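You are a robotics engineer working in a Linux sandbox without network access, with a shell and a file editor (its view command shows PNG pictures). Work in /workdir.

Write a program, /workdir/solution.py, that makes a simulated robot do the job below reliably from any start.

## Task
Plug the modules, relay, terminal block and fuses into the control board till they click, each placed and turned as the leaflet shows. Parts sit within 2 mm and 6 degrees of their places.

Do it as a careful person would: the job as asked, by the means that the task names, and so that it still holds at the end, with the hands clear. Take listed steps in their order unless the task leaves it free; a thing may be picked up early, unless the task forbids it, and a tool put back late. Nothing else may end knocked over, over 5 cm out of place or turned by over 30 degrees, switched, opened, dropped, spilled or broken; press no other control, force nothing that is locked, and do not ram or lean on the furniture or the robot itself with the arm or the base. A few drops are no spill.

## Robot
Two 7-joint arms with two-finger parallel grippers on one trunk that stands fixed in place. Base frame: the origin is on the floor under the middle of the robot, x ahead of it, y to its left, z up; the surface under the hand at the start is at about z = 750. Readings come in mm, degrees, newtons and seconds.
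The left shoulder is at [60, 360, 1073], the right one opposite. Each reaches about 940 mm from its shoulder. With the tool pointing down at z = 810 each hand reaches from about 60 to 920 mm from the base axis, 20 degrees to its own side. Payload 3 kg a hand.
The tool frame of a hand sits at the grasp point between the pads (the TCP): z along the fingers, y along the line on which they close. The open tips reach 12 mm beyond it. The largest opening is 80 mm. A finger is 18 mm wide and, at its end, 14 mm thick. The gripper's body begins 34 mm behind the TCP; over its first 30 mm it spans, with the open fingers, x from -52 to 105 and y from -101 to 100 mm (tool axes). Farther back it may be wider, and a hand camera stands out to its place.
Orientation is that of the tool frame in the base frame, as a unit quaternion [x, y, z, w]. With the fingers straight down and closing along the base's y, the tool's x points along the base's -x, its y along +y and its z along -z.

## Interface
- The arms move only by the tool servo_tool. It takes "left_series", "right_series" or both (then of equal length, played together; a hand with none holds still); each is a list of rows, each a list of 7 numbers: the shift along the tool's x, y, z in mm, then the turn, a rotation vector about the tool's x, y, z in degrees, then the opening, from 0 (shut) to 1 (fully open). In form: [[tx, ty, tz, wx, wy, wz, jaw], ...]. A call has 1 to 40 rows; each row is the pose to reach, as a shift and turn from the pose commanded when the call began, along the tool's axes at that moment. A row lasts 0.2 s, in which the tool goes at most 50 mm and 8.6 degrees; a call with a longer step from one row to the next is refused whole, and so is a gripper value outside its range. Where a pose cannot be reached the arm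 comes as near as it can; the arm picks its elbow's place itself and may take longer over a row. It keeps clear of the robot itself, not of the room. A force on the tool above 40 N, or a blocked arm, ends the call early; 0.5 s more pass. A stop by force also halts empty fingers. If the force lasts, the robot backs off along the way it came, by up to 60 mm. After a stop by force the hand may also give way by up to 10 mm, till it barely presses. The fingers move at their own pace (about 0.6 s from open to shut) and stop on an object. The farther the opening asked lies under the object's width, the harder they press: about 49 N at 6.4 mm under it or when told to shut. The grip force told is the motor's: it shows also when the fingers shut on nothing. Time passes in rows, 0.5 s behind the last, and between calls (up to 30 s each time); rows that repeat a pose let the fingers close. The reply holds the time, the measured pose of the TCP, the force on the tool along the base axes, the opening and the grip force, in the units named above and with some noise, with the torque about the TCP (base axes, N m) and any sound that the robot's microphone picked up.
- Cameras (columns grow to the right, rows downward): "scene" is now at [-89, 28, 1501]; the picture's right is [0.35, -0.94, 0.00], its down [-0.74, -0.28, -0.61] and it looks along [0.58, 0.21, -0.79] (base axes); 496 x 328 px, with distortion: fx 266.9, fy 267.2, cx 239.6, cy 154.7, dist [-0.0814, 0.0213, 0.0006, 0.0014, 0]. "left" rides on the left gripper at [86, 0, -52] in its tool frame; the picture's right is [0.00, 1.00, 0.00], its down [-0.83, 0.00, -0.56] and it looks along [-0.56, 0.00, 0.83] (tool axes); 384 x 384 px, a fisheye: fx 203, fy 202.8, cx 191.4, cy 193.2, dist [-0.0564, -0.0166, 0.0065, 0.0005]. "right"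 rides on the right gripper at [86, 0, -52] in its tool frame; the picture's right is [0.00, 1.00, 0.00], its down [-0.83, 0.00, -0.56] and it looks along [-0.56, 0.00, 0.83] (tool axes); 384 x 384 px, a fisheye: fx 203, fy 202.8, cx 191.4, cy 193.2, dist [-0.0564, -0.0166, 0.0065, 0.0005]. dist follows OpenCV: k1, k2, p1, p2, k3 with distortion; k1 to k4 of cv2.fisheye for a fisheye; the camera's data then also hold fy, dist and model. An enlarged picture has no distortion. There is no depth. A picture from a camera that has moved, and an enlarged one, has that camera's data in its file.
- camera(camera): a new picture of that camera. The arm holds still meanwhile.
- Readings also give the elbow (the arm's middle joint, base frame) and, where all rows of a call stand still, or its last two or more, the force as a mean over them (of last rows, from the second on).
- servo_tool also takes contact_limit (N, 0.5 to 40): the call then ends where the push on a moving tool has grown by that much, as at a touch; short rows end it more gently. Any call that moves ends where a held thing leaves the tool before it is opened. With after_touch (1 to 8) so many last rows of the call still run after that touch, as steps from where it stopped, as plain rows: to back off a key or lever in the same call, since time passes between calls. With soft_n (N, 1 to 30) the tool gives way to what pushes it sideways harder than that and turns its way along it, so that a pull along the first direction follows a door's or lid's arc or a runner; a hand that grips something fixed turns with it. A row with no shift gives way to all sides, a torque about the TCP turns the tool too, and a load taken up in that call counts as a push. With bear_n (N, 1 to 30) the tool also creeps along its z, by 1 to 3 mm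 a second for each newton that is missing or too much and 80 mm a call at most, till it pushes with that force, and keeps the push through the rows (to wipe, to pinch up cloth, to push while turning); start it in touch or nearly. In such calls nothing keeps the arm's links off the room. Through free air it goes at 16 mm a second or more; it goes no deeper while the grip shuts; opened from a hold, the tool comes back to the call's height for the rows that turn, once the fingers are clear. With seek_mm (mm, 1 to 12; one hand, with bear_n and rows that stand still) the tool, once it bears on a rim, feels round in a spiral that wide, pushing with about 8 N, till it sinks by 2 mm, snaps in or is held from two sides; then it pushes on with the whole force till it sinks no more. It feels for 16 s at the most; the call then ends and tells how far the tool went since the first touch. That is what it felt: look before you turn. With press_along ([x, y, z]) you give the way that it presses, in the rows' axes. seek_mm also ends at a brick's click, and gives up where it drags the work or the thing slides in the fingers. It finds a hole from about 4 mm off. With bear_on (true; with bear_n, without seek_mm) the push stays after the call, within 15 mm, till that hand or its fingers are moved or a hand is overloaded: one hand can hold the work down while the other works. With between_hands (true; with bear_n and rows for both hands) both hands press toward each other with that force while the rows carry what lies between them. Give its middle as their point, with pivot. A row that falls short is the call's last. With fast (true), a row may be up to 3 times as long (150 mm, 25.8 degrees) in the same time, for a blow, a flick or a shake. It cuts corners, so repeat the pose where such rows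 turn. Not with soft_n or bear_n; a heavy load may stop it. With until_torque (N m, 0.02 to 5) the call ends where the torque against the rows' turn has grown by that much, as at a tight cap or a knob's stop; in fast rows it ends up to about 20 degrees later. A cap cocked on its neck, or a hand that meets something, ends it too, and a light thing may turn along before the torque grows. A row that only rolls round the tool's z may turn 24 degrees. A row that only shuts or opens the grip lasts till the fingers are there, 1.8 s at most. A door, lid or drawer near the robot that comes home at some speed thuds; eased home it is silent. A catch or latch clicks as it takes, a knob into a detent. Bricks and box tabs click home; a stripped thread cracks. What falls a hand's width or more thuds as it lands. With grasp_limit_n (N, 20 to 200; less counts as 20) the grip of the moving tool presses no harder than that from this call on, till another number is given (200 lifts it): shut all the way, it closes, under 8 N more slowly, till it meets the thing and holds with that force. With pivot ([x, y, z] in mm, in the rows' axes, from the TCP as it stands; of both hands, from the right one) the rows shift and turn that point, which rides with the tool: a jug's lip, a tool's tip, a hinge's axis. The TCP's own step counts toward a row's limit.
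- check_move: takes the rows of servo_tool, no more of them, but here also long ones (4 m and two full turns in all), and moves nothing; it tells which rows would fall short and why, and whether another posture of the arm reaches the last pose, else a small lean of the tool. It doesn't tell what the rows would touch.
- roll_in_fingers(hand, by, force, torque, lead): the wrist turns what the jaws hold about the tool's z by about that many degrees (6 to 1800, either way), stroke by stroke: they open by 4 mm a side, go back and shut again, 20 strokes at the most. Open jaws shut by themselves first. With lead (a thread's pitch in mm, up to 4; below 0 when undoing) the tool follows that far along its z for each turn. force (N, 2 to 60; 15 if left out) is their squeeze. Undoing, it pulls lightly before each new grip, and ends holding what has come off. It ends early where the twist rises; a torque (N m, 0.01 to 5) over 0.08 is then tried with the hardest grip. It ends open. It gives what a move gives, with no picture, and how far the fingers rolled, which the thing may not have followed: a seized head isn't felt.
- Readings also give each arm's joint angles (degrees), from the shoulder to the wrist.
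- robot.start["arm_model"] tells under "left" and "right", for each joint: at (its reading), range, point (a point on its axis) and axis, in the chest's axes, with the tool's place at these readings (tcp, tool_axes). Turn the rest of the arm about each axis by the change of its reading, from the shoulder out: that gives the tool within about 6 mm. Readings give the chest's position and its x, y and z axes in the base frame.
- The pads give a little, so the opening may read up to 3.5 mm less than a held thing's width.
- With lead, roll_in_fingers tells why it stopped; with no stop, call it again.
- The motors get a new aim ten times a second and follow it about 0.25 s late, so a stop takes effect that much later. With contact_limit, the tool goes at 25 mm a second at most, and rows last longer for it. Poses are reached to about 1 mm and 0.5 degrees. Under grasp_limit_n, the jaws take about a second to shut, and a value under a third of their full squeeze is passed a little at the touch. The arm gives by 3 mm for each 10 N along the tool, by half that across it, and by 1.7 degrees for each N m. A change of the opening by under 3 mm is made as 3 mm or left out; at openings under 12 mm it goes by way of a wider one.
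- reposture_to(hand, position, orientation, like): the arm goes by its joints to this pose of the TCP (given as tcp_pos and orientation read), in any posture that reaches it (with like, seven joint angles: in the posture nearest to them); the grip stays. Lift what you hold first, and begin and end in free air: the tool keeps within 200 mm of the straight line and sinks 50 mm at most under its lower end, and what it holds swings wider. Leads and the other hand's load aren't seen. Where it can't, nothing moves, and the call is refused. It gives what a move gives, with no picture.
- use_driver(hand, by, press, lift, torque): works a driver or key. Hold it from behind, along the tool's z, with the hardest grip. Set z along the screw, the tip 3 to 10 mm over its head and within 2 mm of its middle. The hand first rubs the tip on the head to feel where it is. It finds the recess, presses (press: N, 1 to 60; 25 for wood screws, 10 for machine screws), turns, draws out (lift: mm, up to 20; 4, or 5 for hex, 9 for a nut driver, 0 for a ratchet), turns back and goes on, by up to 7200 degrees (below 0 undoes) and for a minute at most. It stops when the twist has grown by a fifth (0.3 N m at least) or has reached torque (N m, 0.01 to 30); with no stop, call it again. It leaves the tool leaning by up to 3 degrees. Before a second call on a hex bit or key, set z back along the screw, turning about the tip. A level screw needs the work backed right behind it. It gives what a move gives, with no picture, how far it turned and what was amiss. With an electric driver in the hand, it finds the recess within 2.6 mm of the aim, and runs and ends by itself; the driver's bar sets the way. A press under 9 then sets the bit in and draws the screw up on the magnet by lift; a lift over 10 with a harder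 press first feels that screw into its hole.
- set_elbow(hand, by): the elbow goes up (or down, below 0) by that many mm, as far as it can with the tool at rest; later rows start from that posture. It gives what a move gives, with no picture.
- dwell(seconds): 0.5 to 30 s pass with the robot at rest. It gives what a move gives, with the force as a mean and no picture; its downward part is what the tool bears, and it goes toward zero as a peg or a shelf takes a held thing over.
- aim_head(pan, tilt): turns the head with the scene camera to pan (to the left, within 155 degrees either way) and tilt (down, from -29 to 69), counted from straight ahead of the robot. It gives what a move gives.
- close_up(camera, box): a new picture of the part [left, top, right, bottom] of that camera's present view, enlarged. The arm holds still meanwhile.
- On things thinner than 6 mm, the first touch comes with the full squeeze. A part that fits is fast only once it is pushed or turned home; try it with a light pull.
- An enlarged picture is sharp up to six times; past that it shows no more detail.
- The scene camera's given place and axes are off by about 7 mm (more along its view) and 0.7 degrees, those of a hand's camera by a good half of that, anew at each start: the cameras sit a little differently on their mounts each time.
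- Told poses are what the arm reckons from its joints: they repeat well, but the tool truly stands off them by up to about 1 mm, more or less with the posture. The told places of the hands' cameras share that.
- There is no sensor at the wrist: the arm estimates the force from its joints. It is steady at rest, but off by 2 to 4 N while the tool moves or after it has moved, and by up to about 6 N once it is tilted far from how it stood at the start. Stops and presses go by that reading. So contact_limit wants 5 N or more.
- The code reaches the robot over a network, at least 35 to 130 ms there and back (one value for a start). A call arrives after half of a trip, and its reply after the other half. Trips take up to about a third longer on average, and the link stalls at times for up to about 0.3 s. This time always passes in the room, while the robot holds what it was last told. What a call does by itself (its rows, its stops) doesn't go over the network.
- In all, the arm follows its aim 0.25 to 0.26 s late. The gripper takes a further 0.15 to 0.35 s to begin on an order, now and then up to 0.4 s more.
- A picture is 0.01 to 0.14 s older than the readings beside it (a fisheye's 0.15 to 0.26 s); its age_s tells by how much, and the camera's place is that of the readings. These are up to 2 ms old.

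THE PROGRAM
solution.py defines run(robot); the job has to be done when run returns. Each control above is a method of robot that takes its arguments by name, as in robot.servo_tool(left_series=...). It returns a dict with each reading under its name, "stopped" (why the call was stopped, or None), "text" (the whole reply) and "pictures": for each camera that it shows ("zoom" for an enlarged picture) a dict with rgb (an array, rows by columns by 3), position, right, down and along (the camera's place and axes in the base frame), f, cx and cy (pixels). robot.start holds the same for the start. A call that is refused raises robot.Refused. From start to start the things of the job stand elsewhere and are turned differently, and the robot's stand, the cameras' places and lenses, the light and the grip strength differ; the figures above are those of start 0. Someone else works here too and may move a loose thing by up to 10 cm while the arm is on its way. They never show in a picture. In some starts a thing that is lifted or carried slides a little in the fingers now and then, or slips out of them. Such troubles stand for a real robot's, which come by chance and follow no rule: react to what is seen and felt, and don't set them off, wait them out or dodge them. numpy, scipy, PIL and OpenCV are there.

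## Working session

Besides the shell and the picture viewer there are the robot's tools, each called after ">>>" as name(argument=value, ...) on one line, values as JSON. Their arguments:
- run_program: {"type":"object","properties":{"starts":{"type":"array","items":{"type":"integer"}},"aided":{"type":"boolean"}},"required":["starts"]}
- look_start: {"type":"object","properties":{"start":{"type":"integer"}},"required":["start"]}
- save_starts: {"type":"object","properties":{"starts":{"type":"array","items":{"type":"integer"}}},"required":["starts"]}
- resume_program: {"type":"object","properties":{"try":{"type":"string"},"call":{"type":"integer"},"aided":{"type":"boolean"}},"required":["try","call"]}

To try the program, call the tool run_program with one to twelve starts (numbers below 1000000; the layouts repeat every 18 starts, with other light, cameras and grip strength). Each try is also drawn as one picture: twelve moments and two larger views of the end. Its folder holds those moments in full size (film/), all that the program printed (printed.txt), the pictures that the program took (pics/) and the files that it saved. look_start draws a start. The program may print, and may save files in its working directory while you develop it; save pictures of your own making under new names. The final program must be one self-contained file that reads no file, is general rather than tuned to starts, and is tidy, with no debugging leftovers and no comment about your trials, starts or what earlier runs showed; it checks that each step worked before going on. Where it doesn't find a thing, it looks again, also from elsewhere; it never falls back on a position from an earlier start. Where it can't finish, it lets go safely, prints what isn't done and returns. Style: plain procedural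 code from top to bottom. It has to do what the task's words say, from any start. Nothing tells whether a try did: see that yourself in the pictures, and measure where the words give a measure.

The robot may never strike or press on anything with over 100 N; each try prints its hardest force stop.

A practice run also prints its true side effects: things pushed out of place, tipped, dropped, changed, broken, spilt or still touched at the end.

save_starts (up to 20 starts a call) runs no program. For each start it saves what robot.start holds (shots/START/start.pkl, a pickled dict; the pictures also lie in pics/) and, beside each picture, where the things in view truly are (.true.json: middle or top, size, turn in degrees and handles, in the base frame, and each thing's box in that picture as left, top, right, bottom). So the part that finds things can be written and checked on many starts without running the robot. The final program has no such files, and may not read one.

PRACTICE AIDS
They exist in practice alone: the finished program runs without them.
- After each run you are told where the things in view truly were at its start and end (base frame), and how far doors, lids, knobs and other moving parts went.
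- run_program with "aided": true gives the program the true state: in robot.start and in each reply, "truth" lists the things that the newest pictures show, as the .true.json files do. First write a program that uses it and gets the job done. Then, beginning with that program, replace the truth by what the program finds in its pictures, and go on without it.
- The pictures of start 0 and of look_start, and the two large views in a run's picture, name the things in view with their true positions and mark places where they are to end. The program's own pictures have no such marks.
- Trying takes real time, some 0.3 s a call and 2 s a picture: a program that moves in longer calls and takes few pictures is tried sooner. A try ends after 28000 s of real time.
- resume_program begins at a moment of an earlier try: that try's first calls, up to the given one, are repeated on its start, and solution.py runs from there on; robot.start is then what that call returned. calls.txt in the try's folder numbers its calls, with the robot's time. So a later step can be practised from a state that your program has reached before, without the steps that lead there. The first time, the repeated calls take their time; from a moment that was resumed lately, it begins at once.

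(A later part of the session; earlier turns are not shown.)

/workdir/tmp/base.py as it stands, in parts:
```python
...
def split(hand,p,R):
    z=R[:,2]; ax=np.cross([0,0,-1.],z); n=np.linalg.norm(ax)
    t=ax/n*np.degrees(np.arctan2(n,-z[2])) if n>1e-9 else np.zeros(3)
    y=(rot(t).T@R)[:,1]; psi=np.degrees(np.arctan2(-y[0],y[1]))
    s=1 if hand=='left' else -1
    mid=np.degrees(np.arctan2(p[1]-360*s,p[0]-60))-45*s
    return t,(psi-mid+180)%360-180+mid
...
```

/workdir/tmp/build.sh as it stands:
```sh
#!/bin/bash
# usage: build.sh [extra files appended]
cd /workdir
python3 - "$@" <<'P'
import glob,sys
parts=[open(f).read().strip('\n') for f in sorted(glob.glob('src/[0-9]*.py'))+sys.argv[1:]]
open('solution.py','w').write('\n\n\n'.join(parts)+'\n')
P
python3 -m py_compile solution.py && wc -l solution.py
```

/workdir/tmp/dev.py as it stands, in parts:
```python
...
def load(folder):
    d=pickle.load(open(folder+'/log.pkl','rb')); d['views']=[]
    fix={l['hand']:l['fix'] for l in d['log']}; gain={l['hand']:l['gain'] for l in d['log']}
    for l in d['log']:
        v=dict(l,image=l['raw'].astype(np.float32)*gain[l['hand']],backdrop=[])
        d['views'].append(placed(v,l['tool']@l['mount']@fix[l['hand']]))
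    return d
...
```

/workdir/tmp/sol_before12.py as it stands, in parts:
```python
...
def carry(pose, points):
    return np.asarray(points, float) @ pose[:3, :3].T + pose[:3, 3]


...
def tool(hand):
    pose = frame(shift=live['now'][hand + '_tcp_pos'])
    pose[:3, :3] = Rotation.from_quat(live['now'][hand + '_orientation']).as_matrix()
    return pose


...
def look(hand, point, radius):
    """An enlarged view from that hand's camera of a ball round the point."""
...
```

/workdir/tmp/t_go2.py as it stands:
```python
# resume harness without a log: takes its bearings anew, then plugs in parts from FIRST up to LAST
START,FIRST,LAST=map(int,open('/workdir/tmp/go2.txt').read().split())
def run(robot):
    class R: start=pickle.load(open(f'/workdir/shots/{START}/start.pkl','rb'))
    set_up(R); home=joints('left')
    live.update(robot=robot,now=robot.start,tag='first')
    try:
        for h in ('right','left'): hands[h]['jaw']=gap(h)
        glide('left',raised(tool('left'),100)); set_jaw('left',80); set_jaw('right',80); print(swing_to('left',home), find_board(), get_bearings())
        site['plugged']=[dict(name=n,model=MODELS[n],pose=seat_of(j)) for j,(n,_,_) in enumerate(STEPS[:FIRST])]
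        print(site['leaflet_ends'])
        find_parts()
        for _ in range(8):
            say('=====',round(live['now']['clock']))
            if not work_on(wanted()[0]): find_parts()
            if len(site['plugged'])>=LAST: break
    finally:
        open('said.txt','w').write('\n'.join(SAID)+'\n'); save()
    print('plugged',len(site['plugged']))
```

>>> run_program(starts=[99,100,101,102,103,104,105,106,107,108,109,110], aided=false)

```text
start 99: the program ran to its end; ended at 978 s after 619 calls; force stops 2, the hardest at 49 N; side effects: none; picture: runs/049_start99/film.png
truly, at the start (base frame, mm): purple driver module middle [451.0, 204.0, 759.0], turned 30.0 degrees; purple driver module middle [446.0, 400.0, 759.0], turned -1.0 degrees; purple driver module middle [624.0, 269.0, 759.0], turned -139.0 degrees; green driver module middle [453.0, 280.0, 759.0], turned -10.0 degrees; processor module middle [470.0, 458.0, 760.0], turned -86.0 degrees; red blade fuse middle [391.0, 190.0, 754.0], turned 85.0 degrees; blue blade fuse middle [461.0, 510.0, 754.0], turned -94.0 degrees; orange relay middle [629.0, 106.0, 760.0], turned -96.0 degrees; terminal block middle [577.0, 203.0, 758.0], turned 65.0 degrees; glue bottle cap middle [520.0, -120.0, 901.0], turned -90.0 degrees; glue bottle middle [520.0, -120.0, 821.0], turned -90.0 degrees; parts holder middle [537.0, 140.0, 759.0], turned -90.0 degrees
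truly, at the end (base frame, mm): purple driver module middle [577.0, 387.0, 783.0], turned -89.0 degrees; purple driver module middle [577.0, 311.0, 783.0], turned -90.0 degrees; purple driver module middle [577.0, 349.0, 783.0], turned -90.0 degrees; green driver module middle [577.0, 273.0, 783.0], turned -89.0 degrees; processor module middle [525.0, 377.0, 781.0], turned -90.0 degrees; red blade fuse middle [541.0, 311.0, 781.0], turned -90.0 degrees; blue blade fuse middle [511.0, 311.0, 781.0], turned -91.0 degrees; orange relay middle [541.0, 272.0, 783.0], turned -90.0 degrees; terminal block middle [509.0, 272.0, 781.0], turned -90.0 degrees; glue bottle cap middle [520.0, -120.0, 901.0], turned -90.0 degrees; glue bottle middle [520.0, -120.0, 821.0], turned -90.0 degrees
All parts are plugged in.

start 100: the program ran to its end; ended at 1210 s after 725 calls; force stops 2, the hardest at 48 N; side effects: none; picture: runs/049_start100/film.png
truly, at the start (base frame, mm): purple driver module middle [563.0, 498.0, 759.0], turned -137.0 degrees; purple driver module middle [568.0, 382.0, 759.0], turned -56.0 degrees; purple driver module middle [502.0, 240.0, 759.0], turned -87.0 degrees; green driver module middle [739.0, 209.0, 759.0], turned 126.0 degrees; processor module middle [497.0, 165.0, 760.0], turned 111.0 degrees; red blade fuse middle [743.0, 306.0, 754.0], turned 30.0 degrees; blue blade fuse middle [548.0, 140.0, 754.0], turned 39.0 degrees; orange relay middle [553.0, 261.0, 760.0], turned -17.0 degrees; terminal block middle [605.0, 193.0, 763.0], turned 77.0 degrees; glue bottle cap middle [620.0, -70.0, 901.0], turned -90.0 degrees; glue bottle middle [620.0, -70.0, 821.0], turned -90.0 degrees; parts holder middle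 [637.0, 190.0, 759.0], turned -90.0 degrees; desk lamp middle [1001.0, -100.0, 978.0], turned -60.0 degrees
truly, at the end (base frame, mm): purple driver module middle [677.0, 361.0, 783.0], turned -91.0 degrees; purple driver module middle [677.0, 399.0, 783.0], turned -90.0 degrees; purple driver module middle [677.0, 437.0, 783.0], turned -90.0 degrees; green driver module middle [677.0, 323.0, 783.0], turned -90.0 degrees; processor module middle [625.0, 427.0, 781.0], turned -90.0 degrees; red blade fuse middle [641.0, 361.0, 781.0], turned -91.0 degrees; blue blade fuse middle [611.0, 361.0, 781.0], turned -90.0 degrees; orange relay middle [641.0, 322.0, 784.0], turned -90.0 degrees; terminal block middle [609.0, 322.0, 781.0], turned -90.0 degrees; glue bottle cap middle [620.0, -70.0, 901.0], turned -90.0 degrees; glue bottle middle [620.0, -70.0, 821.0], turned -90.0 degrees
All parts are plugged in.

start 101: the program ran to its end; ended at 1214 s after 775 calls; force stops 1, the hardest at 40 N; side effects: none; picture: runs/049_start101/film.png
truly, at the start (base frame, mm): purple driver module middle [604.0, 498.0, 759.0], turned 137.0 degrees; purple driver module middle [433.0, 339.0, 759.0], turned 171.0 degrees; purple driver module middle [522.0, 371.0, 759.0], turned -117.0 degrees; green driver module middle [433.0, 96.0, 759.0], turned -133.0 degrees; processor module middle [480.0, 301.0, 760.0], turned 80.0 degrees; red blade fuse middle [475.0, 34.0, 754.0], turned -166.0 degrees; orange relay middle [463.0, 164.0, 760.0], turned 17.0 degrees; terminal block middle [454.0, 242.0, 758.0], turned -115.0 degrees; glue bottle cap middle [570.0, -170.0, 901.0], turned -90.0 degrees; parts holder middle [587.0, 90.0, 759.0],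 turned -90.0 degrees; glue bottle middle [570.0, -170.0, 821.0], turned -90.0 degrees
truly, at the end (base frame, mm): purple driver module middle [627.0, 261.0, 783.0], turned -90.0 degrees; purple driver module middle [627.0, 337.0, 783.0], turned -90.0 degrees; purple driver module middle [627.0, 299.0, 783.0], turned -90.0 degrees; green driver module middle [627.0, 223.0, 783.0], turned -90.0 degrees; processor module middle [575.0, 327.0, 780.0], turned -90.0 degrees; red blade fuse middle [591.0, 261.0, 781.0], turned -90.0 degrees; blue blade fuse middle [561.0, 261.0, 781.0], turned -90.0 degrees; orange relay middle [591.0, 222.0, 783.0], turned -90.0 degrees; terminal block middle [559.0, 222.0, 781.0], turned -90.0 degrees; glue bottle cap middle [570.0, -170.0, 901.0], turned -90.0 degrees; glue bottle middle [570.0, -170.0, 821.0], turned -90.0 degrees
All parts are plugged in.

start 102: the program ran to its end; ended at 953 s after 605 calls; force stops 2, the hardest at 40 N; side effects: none; picture: runs/049_start102/film.png
truly, at the start (base frame, mm): purple driver module middle [487.0, 494.0, 759.0], turned 27.0 degrees; purple driver module middle [401.0, 87.0, 759.0], turned 121.0 degrees; purple driver module middle [432.0, 513.0, 759.0], turned 32.0 degrees; green driver module middle [337.0, 135.0, 759.0], turned -56.0 degrees; processor module middle [386.0, 214.0, 760.0], turned 38.0 degrees; red blade fuse middle [452.0, 67.0, 754.0], turned -148.0 degrees; blue blade fuse middle [405.0, 371.0, 754.0], turned 84.0 degrees; orange relay middle [569.0, 165.0, 760.0], turned -175.0 degrees; terminal block middle [404.0, 267.0, 758.0], turned -138.0 degrees; glue bottle cap middle [470.0, -120.0, 901.0], turned -90.0 degrees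; glue bottle middle [470.0, -120.0, 821.0], turned -90.0 degrees; desk lamp middle [851.0, -150.0, 978.0], turned -60.0 degrees; parts holder middle [487.0, 140.0, 759.0], turned -90.0 degrees; control board leaflet middle [730.0, 328.0, 885.0], turned -79.0 degrees
truly, at the end (base frame, mm): purple driver module middle [527.0, 311.0, 783.0], turned -90.0 degrees; purple driver module middle [527.0, 387.0, 784.0], turned -91.0 degrees; purple driver module middle [527.0, 349.0, 783.0], turned -90.0 degrees; green driver module middle [527.0, 273.0, 783.0], turned -90.0 degrees; processor module middle [475.0, 377.0, 780.0], turned -89.0 degrees; red blade fuse middle [491.0, 311.0, 781.0], turned -90.0 degrees; blue blade fuse middle [461.0, 311.0, 781.0], turned -90.0 degrees; orange relay middle [491.0, 272.0, 783.0], turned -90.0 degrees; terminal block middle [459.0, 272.0, 781.0], turned -90.0 degrees; glue bottle cap middle [470.0, -120.0, 901.0], turned -90.0 degrees; glue bottle middle [470.0, -120.0, 821.0], turned -90.0 degrees
All parts are plugged in.

start 103: the program ran to its end; ended at 980 s after 621 calls; force stops 1, the hardest at 44 N; side effects: none; picture: runs/049_start103/film.png
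truly, at the start (base frame, mm): purple driver module middle [354.0, 400.0, 759.0], turned 0.0 degrees; purple driver module middle [417.0, 453.0, 759.0], turned 65.0 degrees; purple driver module middle [340.0, 208.0, 759.0], turned -145.0 degrees; green driver module middle [388.0, 198.0, 759.0], turned 176.0 degrees; processor module middle [382.0, 291.0, 760.0], turned 163.0 degrees; red blade fuse middle [368.0, 344.0, 754.0], turned 106.0 degrees; blue blade fuse middle [327.0, 531.0, 754.0], turned -33.0 degrees; orange relay middle [380.0, 157.0, 760.0], turned 89.0 degrees; terminal block middle [492.0, 267.0, 758.0], turned 94.0 degrees; glue bottle cap middle [470.0, -70.0, 901.0], turned -90.0 degrees; glue bottle middle [470.0, -70.0, 821.0], turned -90.0 degrees; parts holder middle [487.0, 190.0, 759.0], turned -90.0 degrees; desk lamp middle [851.0, -100.0, 978.0], turned -60.0 degrees; control board leaflet middle [723.0, 384.0, 885.0], turned -78.0 degrees
truly, at the end (base frame, mm): purple driver module middle [527.0, 399.0, 783.0], turned -90.0 degrees; purple driver module middle [527.0, 361.0, 783.0], turned -90.0 degrees; purple driver module middle [527.0, 437.0, 783.0], turned -91.0 degrees; green driver module middle [527.0, 323.0, 783.0], turned -90.0 degrees; processor module middle [475.0, 427.0, 780.0], turned -90.0 degrees; red blade fuse middle [491.0, 361.0, 781.0], turned -90.0 degrees; blue blade fuse middle [461.0, 361.0, 781.0], turned -90.0 degrees; orange relay middle [491.0, 322.0, 783.0], turned -90.0 degrees; terminal block middle [459.0, 322.0, 781.0], turned -90.0 degrees; glue bottle cap middle [470.0, -70.0, 901.0], turned -90.0 degrees; glue bottle middle [470.0, -70.0, 821.0], turned -90.0 degrees
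All parts are plugged in.

start 104: the program ran to its end; ended at 1042 s after 616 calls; force stops 0; side effects: none; picture: runs/049_start104/film.png
truly, at the start (base frame, mm): purple driver module middle [678.0, 517.0, 759.0], turned -109.0 degrees; purple driver module middle [561.0, 249.0, 759.0], turned 21.0 degrees; purple driver module middle [531.0, 515.0, 759.0], turned -122.0 degrees; green driver module middle [570.0, 378.0, 759.0], turned -157.0 degrees; processor module middle [522.0, 110.0, 760.0], turned 132.0 degrees; red blade fuse middle [485.0, 67.0, 754.0], turned -91.0 degrees; blue blade fuse middle [733.0, 206.0, 754.0], turned -53.0 degrees; orange relay middle [728.0, 138.0, 760.0], turned 122.0 degrees; terminal block middle [509.0, 282.0, 758.0], turned -137.0 degrees; glue bottle cap middle [620.0, -120.0, 901.0], turned -90.0 degrees; glue bottle middle [620.0, -120.0, 821.0], turned -90.0 degrees; parts holder middle [637.0, 140.0, 759.0], turned -90.0 degrees
truly, at the end (base frame, mm): purple driver module middle [751.0, 527.0, 759.0], turned -111.0 degrees; purple driver module middle [677.0, 387.0, 783.0], turned -90.0 degrees; purple driver module middle [677.0, 349.0, 783.0], turned -90.0 degrees; green driver module middle [570.0, 378.0, 759.0], turned -157.0 degrees; processor module middle [625.0, 377.0, 781.0], turned -90.0 degrees; red blade fuse middle [485.0, 67.0, 754.0], turned -91.0 degrees; blue blade fuse middle [733.0, 206.0, 754.0], turned -53.0 degrees; orange relay middle [728.0, 138.0, 760.0], turned 122.0 degrees; terminal block middle [509.0, 282.0, 758.0], turned -137.0 degrees; glue bottle cap middle [620.0, -120.0, 901.0], turned -90.0 degrees; glue bottle middle [620.0, -120.0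, 821.0], turned -90.0 degrees
Not plugged in: purple driver, green driver, relay, terminal block, red fuse, blue fuse

start 105: the program ran to its end; ended at 1157 s after 765 calls; force stops 3, the hardest at 49 N; side effects: none; picture: runs/049_start105/film.png
truly, at the start (base frame, mm): purple driver module middle [372.0, 372.0, 759.0], turned -7.0 degrees; purple driver module middle [332.0, 275.0, 759.0], turned 137.0 degrees; purple driver module middle [447.0, 548.0, 759.0], turned -108.0 degrees; green driver module middle [364.0, 466.0, 759.0], turned -51.0 degrees; processor module middle [321.0, 204.0, 760.0], turned 78.0 degrees; red blade fuse middle [494.0, 159.0, 753.0], turned 88.0 degrees; blue blade fuse middle [463.0, 157.0, 753.0], turned -151.0 degrees; orange relay middle [286.0, 323.0, 760.0], turned -101.0 degrees; terminal block middle [309.0, 372.0, 758.0], turned 0.0 degrees; glue bottle cap middle [420.0, -20.0, 901.0], turned -90.0 degrees; glue bottle middle [420.0, -20.0, 821.0], turned -90.0 degrees; control board leaflet middle [656.0, 424.0, 885.0], turned -99.0 degrees; parts holder middle [437.0, 240.0, 759.0], turned -90.0 degrees; desk lamp middle [801.0, -50.0, 978.0], turned -60.0 degrees
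truly, at the end (base frame, mm): purple driver module middle [477.0, 449.0, 783.0], turned -90.0 degrees; purple driver module middle [477.0, 487.0, 783.0], turned -91.0 degrees; purple driver module middle [477.0, 411.0, 783.0], turned -89.0 degrees; green driver module middle [477.0, 373.0, 783.0], turned -90.0 degrees; processor module middle [425.0, 477.0, 780.0], turned -90.0 degrees; red blade fuse middle [441.0, 411.0, 781.0], turned -91.0 degrees; blue blade fuse middle [411.0, 411.0, 781.0], turned -91.0 degrees; orange relay middle [441.0, 372.0, 783.0], turned -90.0 degrees; terminal block middle [409.0, 372.0, 781.0], turned -90.0 degrees; glue bottle cap middle [420.0, -20.0, 901.0], turned -90.0 degrees; glue bottle middle [420.0, -20.0, 821.0], turned -90.0 degrees
All parts are plugged in.

start 106: the program ran to its end; ended at 920 s after 611 calls; force stops 1, the hardest at 40 N; side effects: none; picture: runs/049_start106/film.png
truly, at the start (base frame, mm): purple driver module middle [439.0, 216.0, 759.0], turned 48.0 degrees; purple driver module middle [344.0, 297.0, 759.0], turned -29.0 degrees; purple driver module middle [580.0, 170.0, 759.0], turned 71.0 degrees; green driver module middle [354.0, 161.0, 759.0], turned -171.0 degrees; processor module middle [402.0, 327.0, 760.0], turned -53.0 degrees; red blade fuse middle [407.0, 390.0, 754.0], turned -70.0 degrees; blue blade fuse middle [342.0, 86.0, 754.0], turned 73.0 degrees; orange relay middle [364.0, 255.0, 760.0], turned 123.0 degrees; terminal block middle [596.0, 303.0, 758.0], turned 15.0 degrees; glue bottle cap middle [470.0, -120.0, 901.0], turned -90.0 degrees; glue bottle middle [470.0, -120.0, 821.0], turned -90.0 degrees; parts holder middle [487.0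, 140.0, 759.0], turned -90.0 degrees; control board leaflet middle [750.0, 357.0, 885.0], turned -90.0 degrees
truly, at the end (base frame, mm): purple driver module middle [527.0, 387.0, 783.0], turned -90.0 degrees; purple driver module middle [527.0, 349.0, 783.0], turned -90.0 degrees; purple driver module middle [527.0, 311.0, 783.0], turned -90.0 degrees; green driver module middle [527.0, 273.0, 783.0], turned -90.0 degrees; processor module middle [475.0, 377.0, 780.0], turned -91.0 degrees; red blade fuse middle [491.0, 311.0, 781.0], turned -90.0 degrees; blue blade fuse middle [461.0, 311.0, 781.0], turned -90.0 degrees; orange relay middle [491.0, 272.0, 783.0], turned -90.0 degrees; terminal block middle [459.0, 272.0, 781.0], turned -90.0 degrees; glue bottle cap middle [470.0, -120.0, 901.0], turned -90.0 degrees; glue bottle middle [470.0, -120.0, 821.0], turned -90.0 degrees
All parts are plugged in.

start 107: the program ran to its end; ended at 1023 s after 642 calls; force stops 2, the hardest at 49 N; side effects: none; picture: runs/049_start107/film.png
truly, at the start (base frame, mm): purple driver module middle [471.0, 551.0, 759.0], turned -9.0 degrees; purple driver module middle [427.0, 571.0, 759.0], turned -30.0 degrees; purple driver module middle [433.0, 264.0, 759.0], turned -128.0 degrees; green driver module middle [471.0, 429.0, 759.0], turned -28.0 degrees; processor module middle [375.0, 279.0, 760.0], turned 100.0 degrees; red blade fuse middle [410.0, 199.0, 754.0], turned -3.0 degrees; orange relay middle [417.0, 330.0, 760.0], turned -57.0 degrees; terminal block middle [427.0, 483.0, 758.0], turned -83.0 degrees; glue bottle cap middle [520.0, -70.0, 901.0], turned -90.0 degrees; glue bottle middle [520.0, -70.0, 821.0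], turned -90.0 degrees; parts holder middle [537.0, 190.0, 759.0], turned -90.0 degrees
truly, at the end (base frame, mm): purple driver module middle [577.0, 399.0, 783.0], turned -90.0 degrees; purple driver module middle [577.0, 361.0, 783.0], turned -90.0 degrees; purple driver module middle [577.0, 437.0, 783.0], turned -90.0 degrees; green driver module middle [577.0, 323.0, 783.0], turned -90.0 degrees; processor module middle [525.0, 427.0, 780.0], turned -89.0 degrees; red blade fuse middle [541.0, 361.0, 781.0], turned -89.0 degrees; blue blade fuse middle [511.0, 361.0, 781.0], turned -89.0 degrees; orange relay middle [541.0, 322.0, 783.0], turned -90.0 degrees; terminal block middle [509.0, 322.0, 781.0], turned -90.0 degrees; glue bottle cap middle [520.0, -70.0, 901.0], turned -90.0 degrees; glue bottle middle [520.0, -70.0, 821.0], turned -90.0 degrees
All parts are plugged in.

start 108: the program ran to its end; ended at 1166 s after 754 calls; force stops 3, the hardest at 48 N; side effects: none; picture: runs/049_start108/film.png
truly, at the start (base frame, mm): purple driver module middle [532.0, 488.0, 759.0], turned 51.0 degrees; purple driver module middle [444.0, 463.0, 759.0], turned -137.0 degrees; purple driver module middle [339.0, 136.0, 759.0], turned 132.0 degrees; green driver module middle [384.0, 377.0, 759.0], turned 56.0 degrees; processor module middle [349.0, 195.0, 760.0], turned 10.0 degrees; red blade fuse middle [401.0, 147.0, 754.0], turned 13.0 degrees; blue blade fuse middle [542.0, 162.0, 759.0], turned -171.0 degrees; orange relay middle [334.0, 270.0, 760.0], turned 79.0 degrees; terminal block middle [556.0, 218.0, 762.0], turned -66.0 degrees; glue bottle cap middle [470.0, -120.0, 901.0], turned -90.0 degrees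; glue bottle middle [470.0, -120.0, 821.0], turned -90.0 degrees; parts holder middle [496.0, 133.0, 759.0], turned -96.0 degrees; control board leaflet middle [746.0, 334.0, 885.0], turned -107.0 degrees
truly, at the end (base frame, mm): purple driver module middle [527.0, 311.0, 783.0], turned -90.0 degrees; purple driver module middle [527.0, 349.0, 783.0], turned -90.0 degrees; purple driver module middle [527.0, 387.0, 784.0], turned -90.0 degrees; green driver module middle [527.0, 273.0, 783.0], turned -91.0 degrees; processor module middle [475.0, 377.0, 780.0], turned -90.0 degrees; red blade fuse middle [491.0, 311.0, 781.0], turned -90.0 degrees; blue blade fuse middle [461.0, 311.0, 781.0], turned -91.0 degrees; orange relay middle [491.0, 272.0, 783.0], turned -90.0 degrees; terminal block middle [459.0, 272.0, 781.0], turned -90.0 degrees; glue bottle cap middle [470.0, -120.0, 901.0], turned -90.0 degrees; glue bottle middle [470.0, -120.0, 821.0], turned -90.0 degrees
All parts are plugged in.

start 109: the program ran to its end; ended at 1324 s after 806 calls; force stops 2, the hardest at 48 N; side effects: none; picture: runs/049_start109/film.png
truly, at the start (base frame, mm): purple driver module middle [601.0, 395.0, 759.0], turned -22.0 degrees; purple driver module middle [519.0, 494.0, 759.0], turned 93.0 degrees; purple driver module middle [527.0, 37.0, 759.0], turned -86.0 degrees; green driver module middle [776.0, 72.0, 759.0], turned -172.0 degrees; processor module middle [535.0, 160.0, 760.0], turned 92.0 degrees; red blade fuse middle [547.0, 395.0, 754.0], turned 175.0 degrees; blue blade fuse middle [711.0, 176.0, 760.0], turned -154.0 degrees; orange relay middle [578.0, 79.0, 760.0], turned 167.0 degrees; terminal block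 middle [588.0, 271.0, 758.0], turned -119.0 degrees; glue bottle cap middle [670.0, -170.0, 901.0], turned -90.0 degrees; glue bottle middle [670.0, -170.0, 821.0], turned -90.0 degrees; parts holder middle [687.0, 90.0, 759.0], turned -90.0 degrees
truly, at the end (base frame, mm): purple driver module middle [727.0, 299.0, 783.0], turned -91.0 degrees; purple driver module middle [727.0, 261.0, 783.0], turned -90.0 degrees; purple driver module middle [727.0, 337.0, 783.0], turned -90.0 degrees; green driver module middle [727.0, 223.0, 783.0], turned -90.0 degrees; processor module middle [675.0, 327.0, 780.0], turned -91.0 degrees; red blade fuse middle [691.0, 261.0, 781.0], turned -89.0 degrees; blue blade fuse middle [661.0, 261.0, 781.0], turned -90.0 degrees; orange relay middle [691.0, 222.0, 783.0], turned -90.0 degrees; terminal block middle [659.0, 222.0, 781.0], turned -90.0 degrees; glue bottle cap middle [670.0, -170.0, 901.0], turned -90.0 degrees; glue bottle middle [670.0, -170.0, 821.0], turned -90.0 degrees
All parts are plugged in.

start 110: the program ran to its end; ended at 1037 s after 638 calls; force stops 0; side effects: none; picture: runs/049_start110/film.png
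truly, at the start (base frame, mm): purple driver module middle [571.0, 405.0, 759.0], turned 178.0 degrees; purple driver module middle [603.0, 249.0, 759.0], turned -54.0 degrees; purple driver module middle [619.0, 353.0, 759.0], turned -163.0 degrees; green driver module middle [587.0, 175.0, 759.0], turned -42.0 degrees; processor module middle [610.0, 101.0, 760.0], turned -118.0 degrees; red blade fuse middle [566.0, 337.0, 754.0], turned 7.0 degrees; blue blade fuse middle [632.0, 198.0, 762.0], turned -60.0 degrees; orange relay middle [542.0, 258.0, 760.0], turned 27.0 degrees; terminal block middle [733.0, 51.0, 763.0], turned -150.0 degrees; glue bottle cap middle [670.0, -170.0, 901.0], turned -90.0 degrees; glue bottle middle [670.0, -170.0, 821.0], turned -90.0 degrees
truly, at the end (base frame, mm): purple driver module middle [727.0, 261.0, 783.0], turned -90.0 degrees; purple driver module middle [727.0, 337.0, 783.0], turned -90.0 degrees; purple driver module middle [727.0, 299.0, 783.0], turned -90.0 degrees; green driver module middle [727.0, 223.0, 783.0], turned -89.0 degrees; processor module middle [675.0, 327.0, 780.0], turned -90.0 degrees; red blade fuse middle [691.0, 261.0, 781.0], turned -91.0 degrees; blue blade fuse middle [661.0, 261.0, 781.0], turned -90.0 degrees; orange relay middle [691.0, 222.0, 783.0], turned -90.0 degrees; terminal block middle [659.0, 222.0, 781.0], turned -90.0 degrees; glue bottle cap middle [670.0, -170.0, 901.0], turned -90.0 degrees; glue bottle middle [670.0, -170.0, 821.0], turned -90.0 degrees
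All parts are plugged in.
```

```bash
cd /workdir; md5sum solution.py tmp/final_v2.py; sed -n 165,290p runs/049_start104/calls.txt | awk '{printf "%s %s %s | ", $1,$2,substr($4,1,5)} NR%9==0 {print ""}'; ls runs/049_start104/pics | grep left.png | tail -4
```

```text
4a0bd919e399ce43ea715a748704b726  solution.py
4a0bd919e399ce43ea715a748704b726  tmp/final_v2.py
165 255.6 repos | 166 256.8 repos | 167 257.9 repos | 168 259.1 repos | 169 260.3 repos | 170 261.6 repos | 171 264.1 repos | 172 265.7 servo | 173 265.9 close | 
174 269.9 servo | 175 270.1 close | 176 272.7 servo | 177 274.3 servo | 178 276.4 servo | 179 277.8 servo | 180 279.0 servo | 181 282.9 repos | 182 284.4 repos | 
183 286.2 repos | 184 287.2 servo | 185 288.5 servo | 186 288.6 close | 187 289.1 close | 188 290.2 servo | 189 291.2 servo | 190 292.8 servo | 191 294.0 servo | 
192 295.2 servo | 193 296.5 servo | 194 297.8 servo | 195 299.0 servo | 196 300.2 servo | 197 301.4 servo | 198 303.5 servo | 199 304.7 servo | 200 304.8 close | 
201 307.9 servo | 202 311.8 repos | 203 313.4 servo | 204 313.5 close | 205 318.4 servo | 206 318.5 close | 207 321.3 servo | 208 323.6 repos | 209 323.7 camer | 
210 325.9 repos | 211 326.0 camer | 212 326.5 close | 213 326.7 close | 214 326.8 close | 215 327.0 close | 216 327.1 close | 217 327.2 close | 218 327.3 close | 
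219 329.5 repos | 220 329.6 close | 221 329.8 close | 222 329.9 close | 223 330.1 close | 224 330.2 close | 225 330.3 close | 226 330.5 close | 227 357.9 repos | 
228 359.5 servo | 229 359.6 close | 230 364.7 servo | 231 364.8 close | 232 368.9 servo | 233 371.3 servo | 234 373.1 servo | 235 376.6 servo | 236 377.6 servo | 
237 378.8 servo | 238 382.8 repos | 239 382.9 camer | 240 384.4 repos | 241 384.5 camer | 242 385.0 close | 243 385.2 close | 244 385.3 close | 245 385.4 close | 
246 385.6 close | 247 385.7 close | 248 385.8 close | 249 387.3 repos | 250 387.5 close | 251 387.6 close | 252 387.7 close | 253 387.9 close | 254 388.0 close | 
255 388.1 close | 256 388.3 close | 257 414.7 repos | 258 415.9 servo | 259 416.0 close | 260 421.3 servo | 261 421.4 close | 262 425.3 servo | 263 427.6 servo | 
264 429.3 servo | 265 432.7 servo | 266 433.7 servo | 267 434.9 servo | 268 439.2 repos | 269 439.3 camer | 270 440.6 repos | 271 440.7 camer | 272 441.2 close | 
273 441.4 close | 274 441.5 close | 275 441.6 close | 276 441.7 close | 277 441.9 close | 278 442.0 close | 279 442.1 close | 280 443.5 repos | 281 443.6 close | 
282 443.8 close | 283 444.0 close | 284 444.1 close | 285 444.2 close | 286 444.3 close | 287 444.4 close | 288 444.6 close | 289 471.3 repos | 290 472.5 servo | 
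615_left.png
617_left.png
646_left.png
648_left.png
```

View /workdir/runs/049_start104/film.png

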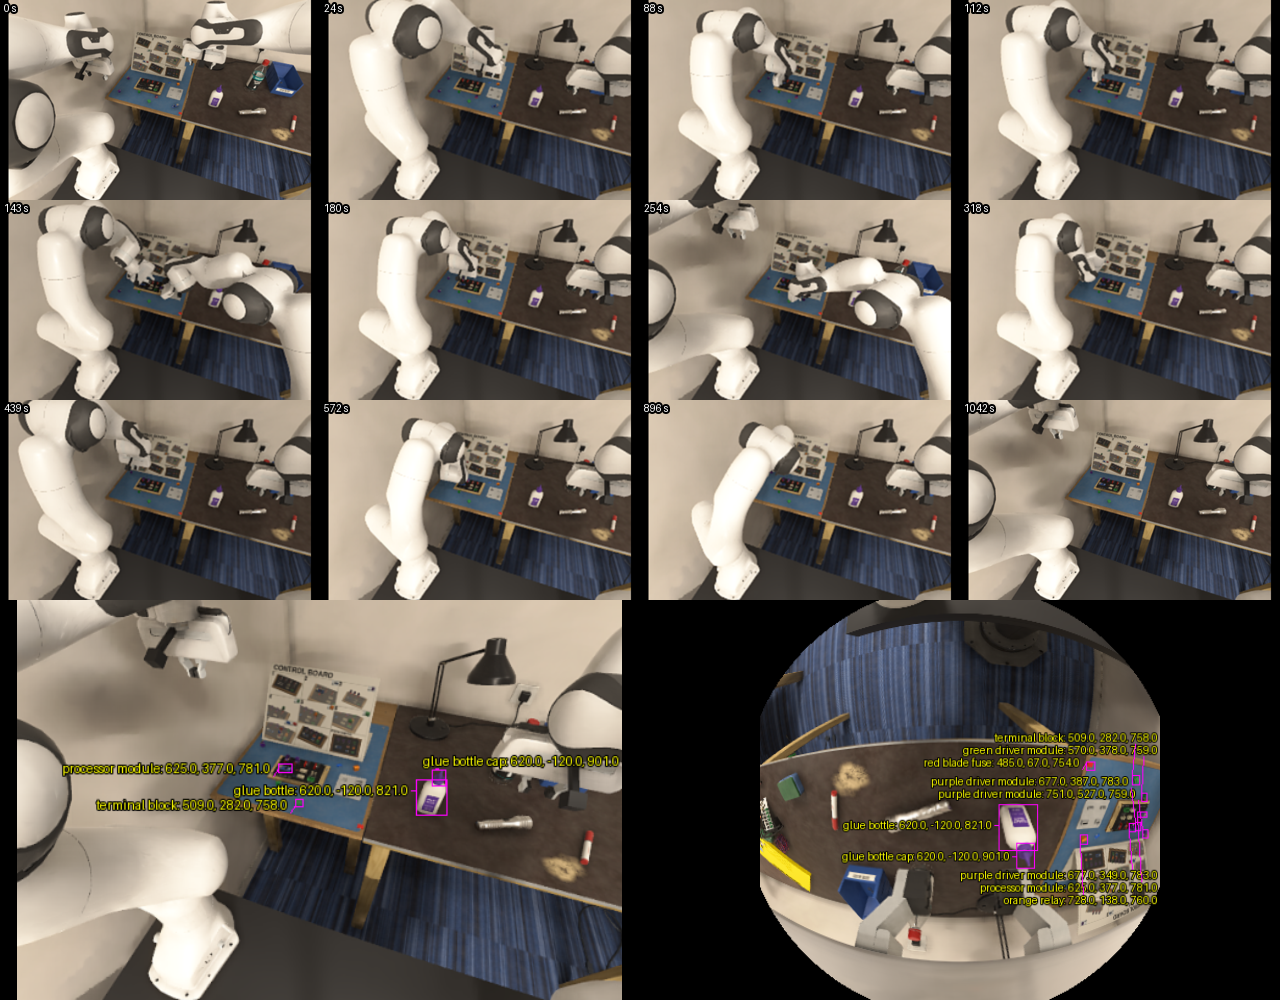

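```bash
cd /workdir && cat > tmp/k5.py <<'EOF'
import sys,glob,json,cv2,numpy as np,re
run=sys.argv[1]; d=f'/workdir/runs/{run}/'
calls=[l.split() for l in open(d+'calls.txt') if l[0].isdigit()]
zooms=sorted(glob.glob(d+'pics/*_zoom.png'),key=lambda f:int(f.split('/')[-1].split('_')[0]))
zc=[int(c[0]) for c in calls if c[3]=='close_up']; assert len(zc)==len(zooms),(len(zc),len(zooms))
Z=dict(zip(zc,zooms))
if __name__=='__main__':
    if sys.argv[2]=='solo':
        kind={int(c[0]):c[3] for c in calls}
        want=[k for k in zc if k>=int(sys.argv[3]) and kind[k-1]=='servo_tool' and kind.get(k+1)!='close_up'][:int(sys.argv[4])]
    else: want=list(map(int,sys.argv[2:]))
    ims=[]
    for k in want:
        im=cv2.resize(cv2.imread(Z[k]),(200,200),interpolation=cv2.INTER_AREA); j=json.load(open(Z[k][:-3]+'json'))
        cv2.putText(im,str(k),(3,14),0,0.5,(0,255,255),1); ims.append(im)
        print(k,np.round(j['position']),np.round(j['along'],2),np.round(j['right'],2))
    while len(ims)%6: ims.append(np.zeros_like(ims[0]))
    cv2.imwrite('/workdir/tmp/k5.png',np.vstack([np.hstack(ims[i:i+6]) for i in range(0,len(ims),6)]))
EOF
python3 tmp/k5.py 049_start104 solo 204 24
```

```text
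204 [681. 526. 915.] [-0.02 -0.07 -1.  ] [ 0.94 -0.33 -0.  ]
206 [689. 546. 877.] [-0.03 -0.07 -1.  ] [ 0.94 -0.34 -0.  ]
229 [728. 537. 929.] [ 0.21 -0.11 -0.97] [ 0.69 -0.69  0.23]
231 [753. 549. 896.] [ 0.21 -0.11 -0.97] [ 0.69 -0.69  0.23]
259 [725. 535. 930.] [ 0.21 -0.11 -0.97] [ 0.69 -0.69  0.23]
261 [753. 550. 895.] [ 0.21 -0.11 -0.97] [ 0.69 -0.69  0.23]
291 [726. 536. 929.] [ 0.2  -0.12 -0.97] [ 0.69 -0.68  0.23]
293 [755. 551. 896.] [ 0.21 -0.11 -0.97] [ 0.69 -0.69  0.23]
324 [702. 404. 855.] [ 0.34  0.81 -0.47] [-0.86  0.08 -0.5 ]
347 [726. 535. 929.] [ 0.21 -0.11 -0.97] [ 0.69 -0.69  0.23]
349 [754. 550. 896.] [ 0.21 -0.11 -0.97] [ 0.69 -0.68  0.22]
377 [726. 534. 929.] [ 0.2  -0.11 -0.97] [ 0.69 -0.69  0.23]
379 [754. 550. 897.] [ 0.21 -0.1  -0.97] [ 0.69 -0.69  0.22]
407 [714. 411. 869.] [ 0.26  0.78 -0.56] [-0.86 -0.08 -0.5 ]
409 [734. 422. 831.] [ 0.26  0.78 -0.56] [-0.86 -0.08 -0.5 ]
437 [713. 410. 868.] [ 0.26  0.78 -0.56] [-0.86 -0.08 -0.5 ]
439 [733. 422. 831.] [ 0.26  0.78 -0.56] [-0.86 -0.08 -0.5 ]
467 [728. 537. 929.] [ 0.2  -0.11 -0.97] [ 0.69 -0.69  0.22]
469 [753. 548. 896.] [ 0.21 -0.11 -0.97] [ 0.69 -0.69  0.23]
497 [704. 412. 868.] [ 0.33  0.76 -0.57] [-0.87  0.   -0.5 ]
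499 [727. 423. 831.] [ 0.32  0.76 -0.56] [-0.86 -0.   -0.5 ]
527 [704. 412. 869.] [ 0.33  0.76 -0.56] [-0.87  0.   -0.5 ]
529 [726. 423. 831.] [ 0.33  0.76 -0.56] [-0.87  0.   -0.5 ]
559 [704. 412. 869.] [ 0.33  0.76 -0.57] [-0.86 -0.   -0.5 ]
```

View /workdir/tmp/k5.png

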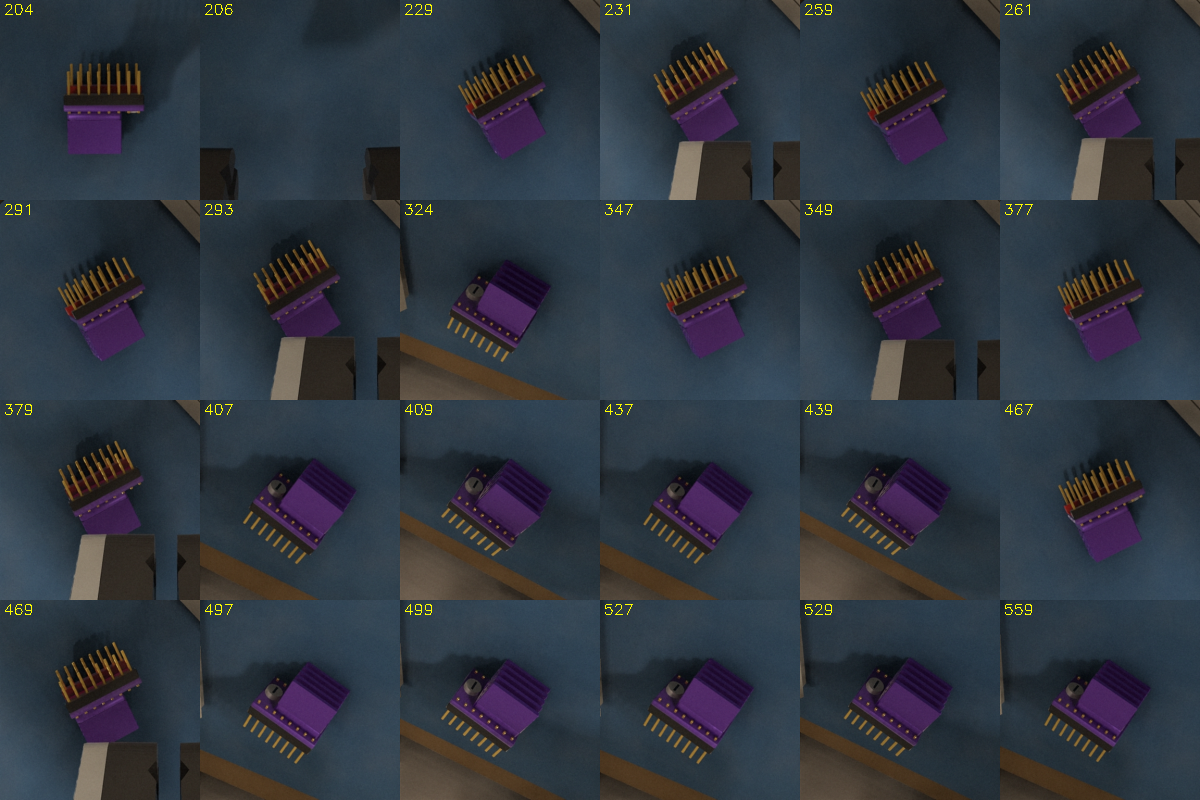

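```bash
cd /workdir && grep -n "def drag(" -A22 src/70_work.py; cat tmp/t_log.py tmp/t_say.py; cat tmp/w.py; cat tmp/v9.py
```

```text
415:def drag(part):
416-    """Draws a part that cannot be gripped where it lies into the open, under a fingertip. It has to be looked for
417-    again afterwards, so this tells that its place is not known."""
418-    plan = approach(part, plan_drag)
419-    if plan is not None:
420-        hand = plan['hand']
421-        glide(hand, raised(plan['pose'], 7), contact_limit=12)
422-        press = float(np.clip(force(hand)[2] + 5, 2, 12))
423-        feel_to(hand, raised(plan['pose'], -5), 12)
424-        say('drag', apart(tool(hand), plan['pose']), plan['shift'], press, force(hand))
425-        drawn = [frame(shift=share * plan['shift']) @ tool(hand) for share in np.linspace(0, 1, 12)]
426-        act('servo_tool', **{hand + '_series': rows_for(hand, drawn)}, bear_n=press, contact_limit=18,
427-            press_along=(-tool(hand)[2, :3]).tolist())
428-        say('dragged', apart(tool(hand), plan['pose']), live['now']['stopped'], force(hand))
429-        glide(hand, raised(tool(hand), 7))
430-        back_off(hand, 60)
431-    site['spurned'] = []
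432-    return False
433-
434-
435-def move_on(part):
436-    """Brings a part out of a tight place, by gripping or else by dragging; tells whether its place is known then."""
437-    return advance(part, plan_move) if plan_move(part) else drag(part)
import pickle, time
LOG, TXT = [], []
_view_of, _act = view_of, act
def view_of(hand, picture):
    v = _view_of(hand, picture)
    if picture is not hands[hand]['lens'] or not LOG:
        LOG.append(dict({k: v[k] for k in ('f', 'centre', 'tool', 'screens', 'dist') if k in v}, hand=hand, tag=live.get('tag'), raw=picture['rgb'], gain=hands[hand]['gain'],
                        mount=hands[hand]['mount'], fix=hands[hand]['fix'], gap=gap(hand), clock=live['now']['clock']))
    return v
def act(control, **kw):
    r = _act(control, **kw); TXT.append((live.get('tag'), control, {k: v for k, v in kw.items() if 'series' not in k}, r['text'])); return r
def save(**extra):
    keep = {k: ([{a: b for a, b in p.items() if a != 'model'} for p in v] if k in ('loose', 'plugged') else v) for k, v in site.items()}
    pickle.dump(dict(log=LOG, txt=TXT, site=keep, **extra), open('log.pkl', 'wb'))
np.set_printoptions(precision=2, suppress=True, linewidth=170)
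SAID=[]
def say(*words):
    SAID.append(' '.join(np.array2string(w,precision=1,suppress_small=True,separator=',').replace(' ','') if isinstance(w,np.ndarray) else str(w) for w in words))
_run=run
def run(robot):
    live['tag']='first'; t=time.process_time()
    try: _run(robot)
    finally:
        open('said.txt','w').write('\n'.join(SAID)+'\n'); save()
    print('plugged',len(site['plugged']),'cpu',round(time.process_time()-t))
_reads=reads_upright; TOPS=[]
def reads_upright(part):
    r=_reads(part); top=floor_grid(part['pose']@frame(shift=bounds(part['model'])[1]*EZ),np.linspace(-10,10,101),np.linspace(-3,3,31))
    TOPS.append((part['name'],bool(r),sample(part['view'],project(part['view'],top)))); pickle.dump(TOPS,open('tops.pkl','wb')); return r
import pickle,re,sys
# w.py RUN hand t0 t1 : calls between two clock readings
d=pickle.load(open('/workdir/runs/%s/log.pkl'%sys.argv[1],'rb')); T=d['txt']; h=sys.argv[2]
for i,u in enumerate(T):
    g=lambda k:([l.split(': ',1)[1] for l in u[3].split('\n') if l.startswith(k)]+[''])[0].replace(' ','')
    try: c=float(g('clock'))
    except: continue
    if float(sys.argv[3])<=c<=float(sys.argv[4]):
        st=([l for l in u[3].split('\n') if l.startswith('stopped')]+[''])[0]
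        st=re.sub(r'.*?hand\): ','',st).replace('the force on the tool ','')[:40]
        print(u[1][:5],''.join('%s%s'%(k[0],v) for k,v in u[2].items() if k in('contact_limit','bear_n','grasp_limit_n')),g('clock'),g(h+'_tcp'),g(h+'_wrist'),g(h+'_finger'),g(h+'_gripper'),st,g('heard'))
import pickle,sys,numpy as np,cv2
run=sys.argv[1]; L=pickle.load(open(f'/workdir/runs/{run}/log.pkl','rb'))['log']
if len(sys.argv)==4 and sys.argv[2]=='t':
    a,b=map(float,sys.argv[3].split(':')); print([(k,round(v['clock']),v['hand'][0],round(v['f']),round(v['tool'][2,3])) for k,v in enumerate(L) if a<v['clock']<b]); sys.exit()
ims=[cv2.resize(np.clip(L[int(k)]['raw']*L[int(k)]['gain'],0,255).astype(np.uint8),(384,384)) for k in sys.argv[2:]]
while len(ims)%3: ims.append(ims[0]*0)
cv2.imwrite('/workdir/tmp/v9.png',np.vstack([np.hstack(ims[i:i+3]) for i in range(0,len(ims),3)])[...,::-1])
```

>>> save_starts(starts=[104])

```text
shots/104: start.pkl, pics/000_scene.true.json, pics/000_right.true.json, pics/000_left.true.json
```

```bash
cd /workdir && cat > tmp/t_dragpics.py <<'EOF'
_act2=act
def act(control,**kw):
    if 'press_along' in kw:
        h='left' if 'left_series' in kw else 'right'; p=carry(tool(h),(0,0,12)); look(h,p,40)
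        r=_act2(control,**kw); look(h,carry(tool(h),(0,0,12)),55); return r
    return _act2(control,**kw)
EOF
sed -i 's/for _ in range(8):/for _ in range(ROUNDS):/; s/^START,FIRST,LAST=/START,FIRST,LAST,ROUNDS=/' tmp/t_go2.py; echo "104 3 4 2" > tmp/go2.txt; tmp/build.sh tmp/t_log.py tmp/t_say.py tmp/t_dragpics.py tmp/t_go2.py
```

```text
2006 solution.py
```

>>> resume_program(try="049_start104", call=208)

```text
start 104: the program ran to its end; ended at 489 s after 108 calls; force stops 0; side effects: none; picture: runs/051_start104/film.png
truly, at the start (base frame, mm): purple driver module middle [678.0, 517.0, 759.0], turned -109.0 degrees; purple driver module middle [561.0, 249.0, 759.0], turned 21.0 degrees; purple driver module middle [531.0, 515.0, 759.0], turned -122.0 degrees; green driver module middle [570.0, 378.0, 759.0], turned -157.0 degrees; processor module middle [522.0, 110.0, 760.0], turned 132.0 degrees; red blade fuse middle [485.0, 67.0, 754.0], turned -91.0 degrees; blue blade fuse middle [733.0, 206.0, 754.0], turned -53.0 degrees; orange relay middle [728.0, 138.0, 760.0], turned 122.0 degrees; terminal block middle [509.0, 282.0, 758.0], turned -137.0 degrees; glue bottle cap middle [620.0, -120.0, 901.0], turned -90.0 degrees; glue bottle middle [620.0, -120.0, 821.0], turned -90.0 degrees; parts holder middle [637.0, 140.0, 759.0], turned -90.0 degrees
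truly, at the end (base frame, mm): purple driver module middle [750.0, 528.0, 759.0], turned -108.0 degrees; purple driver module middle [677.0, 387.0, 783.0], turned -90.0 degrees; purple driver module middle [677.0, 349.0, 783.0], turned -90.0 degrees; green driver module middle [570.0, 378.0, 759.0], turned -157.0 degrees; processor module middle [625.0, 377.0, 781.0], turned -90.0 degrees; red blade fuse middle [485.0, 67.0, 754.0], turned -91.0 degrees; blue blade fuse middle [733.0, 206.0, 754.0], turned -53.0 degrees; orange relay middle [728.0, 138.0, 760.0], turned 122.0 degrees; terminal block middle [509.0, 282.0, 758.0], turned -137.0 degrees; control board leaflet middle [877.0, 335.0, 885.0], turned -91.0 degrees; parts holder middle [637.0, 140.0, 759.0], turned -90.0 degrees; glue bottle cap middle [620.0, -120.0, 901.0], turned -90.0 degrees; glue bottle middle [620.0, -120.0, 821.0], turned -90.0 degrees
True True True
[-218.  206.]
plugged 3
```

```bash
cd /workdir && cut -c1-170 runs/051_start104/said.txt | tail -18; python3 - <<'EOF'
import pickle
d=pickle.load(open('/workdir/runs/051_start104/log.pkl','rb'))
for u in d['txt']:
    if 'press_along' in u[2]: print(u[2]); print('\n'.join(l for l in u[3].split('\n') if not l.startswith(('right','chest','head','left_joint','left_elbow'))))
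print([(k,round(v['clock']),round(v['tool'][2,3])) for k,v in enumerate(d['log']) if v['tool'][2,3]<850])
EOF
```

```text
locate [0.8,-0.6,0.5,-0.3,-0.2,-0.3] m2.3 a0.61 low -0.1 tilt 100
locate [0.2,-0.,-0.3,0.,-0.4,0.] m2.1 a0.63 low -0.5 tilt 100
drag [0.5,-0.2,0.8,0.3,-0.2,-0.1] [-46.,-46.,0.] 5.7 [0.,-0.2,3.2]
dragged [-44.4,-44.6,-14.1,0.5,-0.3,-0.] None [3.4,2.6,4.6]
board seen [0.3,0.5,0.9,0.2,-0.2,0.1] 0.94
board seen [0.7,0.4,0.2,0.4,-0.2,0.1] 0.93
survey 2 ['te', 're', 'gr', 'pu', 're', 'bl']
===== 423
plan left drag [18.2,-27.8,0.,99.] 0 [-194.7,100.6,8.]
locate [1.2,0.8,-0.9,0.7,-0.,0.3] m2.0 a0.57 low -0.4 tilt 100
plan left drag [19.3,-34.9,0.,-130.5] 0 [-195.5,101.9,7.]
locate [0.7,-0.5,0.2,-0.3,-0.1,-0.5] m2.3 a0.58 low -0.1 tilt 100
locate [0.2,-0.3,-0.7,0.1,-0.4,0.] m2.1 a0.63 low -0.9 tilt 100
drag [0.4,-0.,1.2,0.2,-0.3,-0.1] [-46.,-46.,0.] 6.7 [0.8,0.4,1.3]
dragged [-45.2,-44.,-13.4,0.2,-0.1,-0.1] None [2.5,2.3,4.2]
board seen [0.4,0.4,0.8,0.2,-0.3,0.] 0.94
board seen [0.5,0.1,0.2,0.3,-0.2,-0.] 0.94
survey 2 ['te', 're', 'pu', 'gr', 're', 'bl']
{'bear_n': 5.7, 'contact_limit': 18, 'press_along': [-0.6041454298335033, -0.22358137954468235, 0.7648657832144071]}
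clock: 411.8
left_tcp_pos: [713.0, 472.4, 770.1]
left_orientation: [0.853, 0.392, 0.344, -0.027]
left_wrist_force: [3.4, 2.6, 4.6]
left_ft_torque: [-0.06, 0.14, 0.16]
left_finger_gap: 3.5
left_gripper_force: 0.1
left joints allow a turn about the tool's z of: [170.0, -320.0]
{'bear_n': 6.7, 'contact_limit': 18, 'press_along': [-0.605032079532028, -0.22636454313804155, 0.7633447951922219]}
clock: 476.2
left_tcp_pos: [711.9, 472.5, 770.3]
left_orientation: [0.854, 0.392, 0.341, -0.026]
left_wrist_force: [2.5, 2.3, 4.2]
left_ft_torque: [0.16, 0.35, 0.21]
left_finger_gap: 3.5
left_gripper_force: 0.1
left joints allow a turn about the tool's z of: [170.0, -320.0]
[(24, 380, 844), (25, 395, 839), (26, 400, 804), (27, 408, 785), (28, 412, 770), (45, 445, 845), (46, 460, 838), (47, 465, 805), (48, 473, 785), (49, 476, 770)]
```

```bash
cd /workdir && python3 tmp/v9.py 051_start104 26 27 28 47 48 49; python3 tmp/w.py 051_start104 left 400 416
```

```text
servo c7 400.3 [742.4,508.5,803.7] [-1.1,-1.2,0.3] 3.5 0.1  
servo c12 404.2 [757.1,517.4,791.7] [-1.8,-1.2,0.7] 3.5 0.1  
servo c7 406.6 [758.4,517.2,785.0] [1.2,-0.1,2.1] 3.5 0.0 changed by as much as was asked; the com 
servo c8 408.2 [757.9,516.8,785.0] [0.0,-0.2,3.2] 3.5 0.0 changed by as much as was asked; the com 
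servo b5.7c18 411.8 [713.0,472.4,770.1] [3.4,2.6,4.6] 3.5 0.1  
servo  412.9 [711.7,471.0,775.2] [-0.7,2.1,1.8] 3.5 0.0  
servo  414.1 [677.9,452.3,821.3] [1.8,0.5,-0.4] 3.5 0.1  
```

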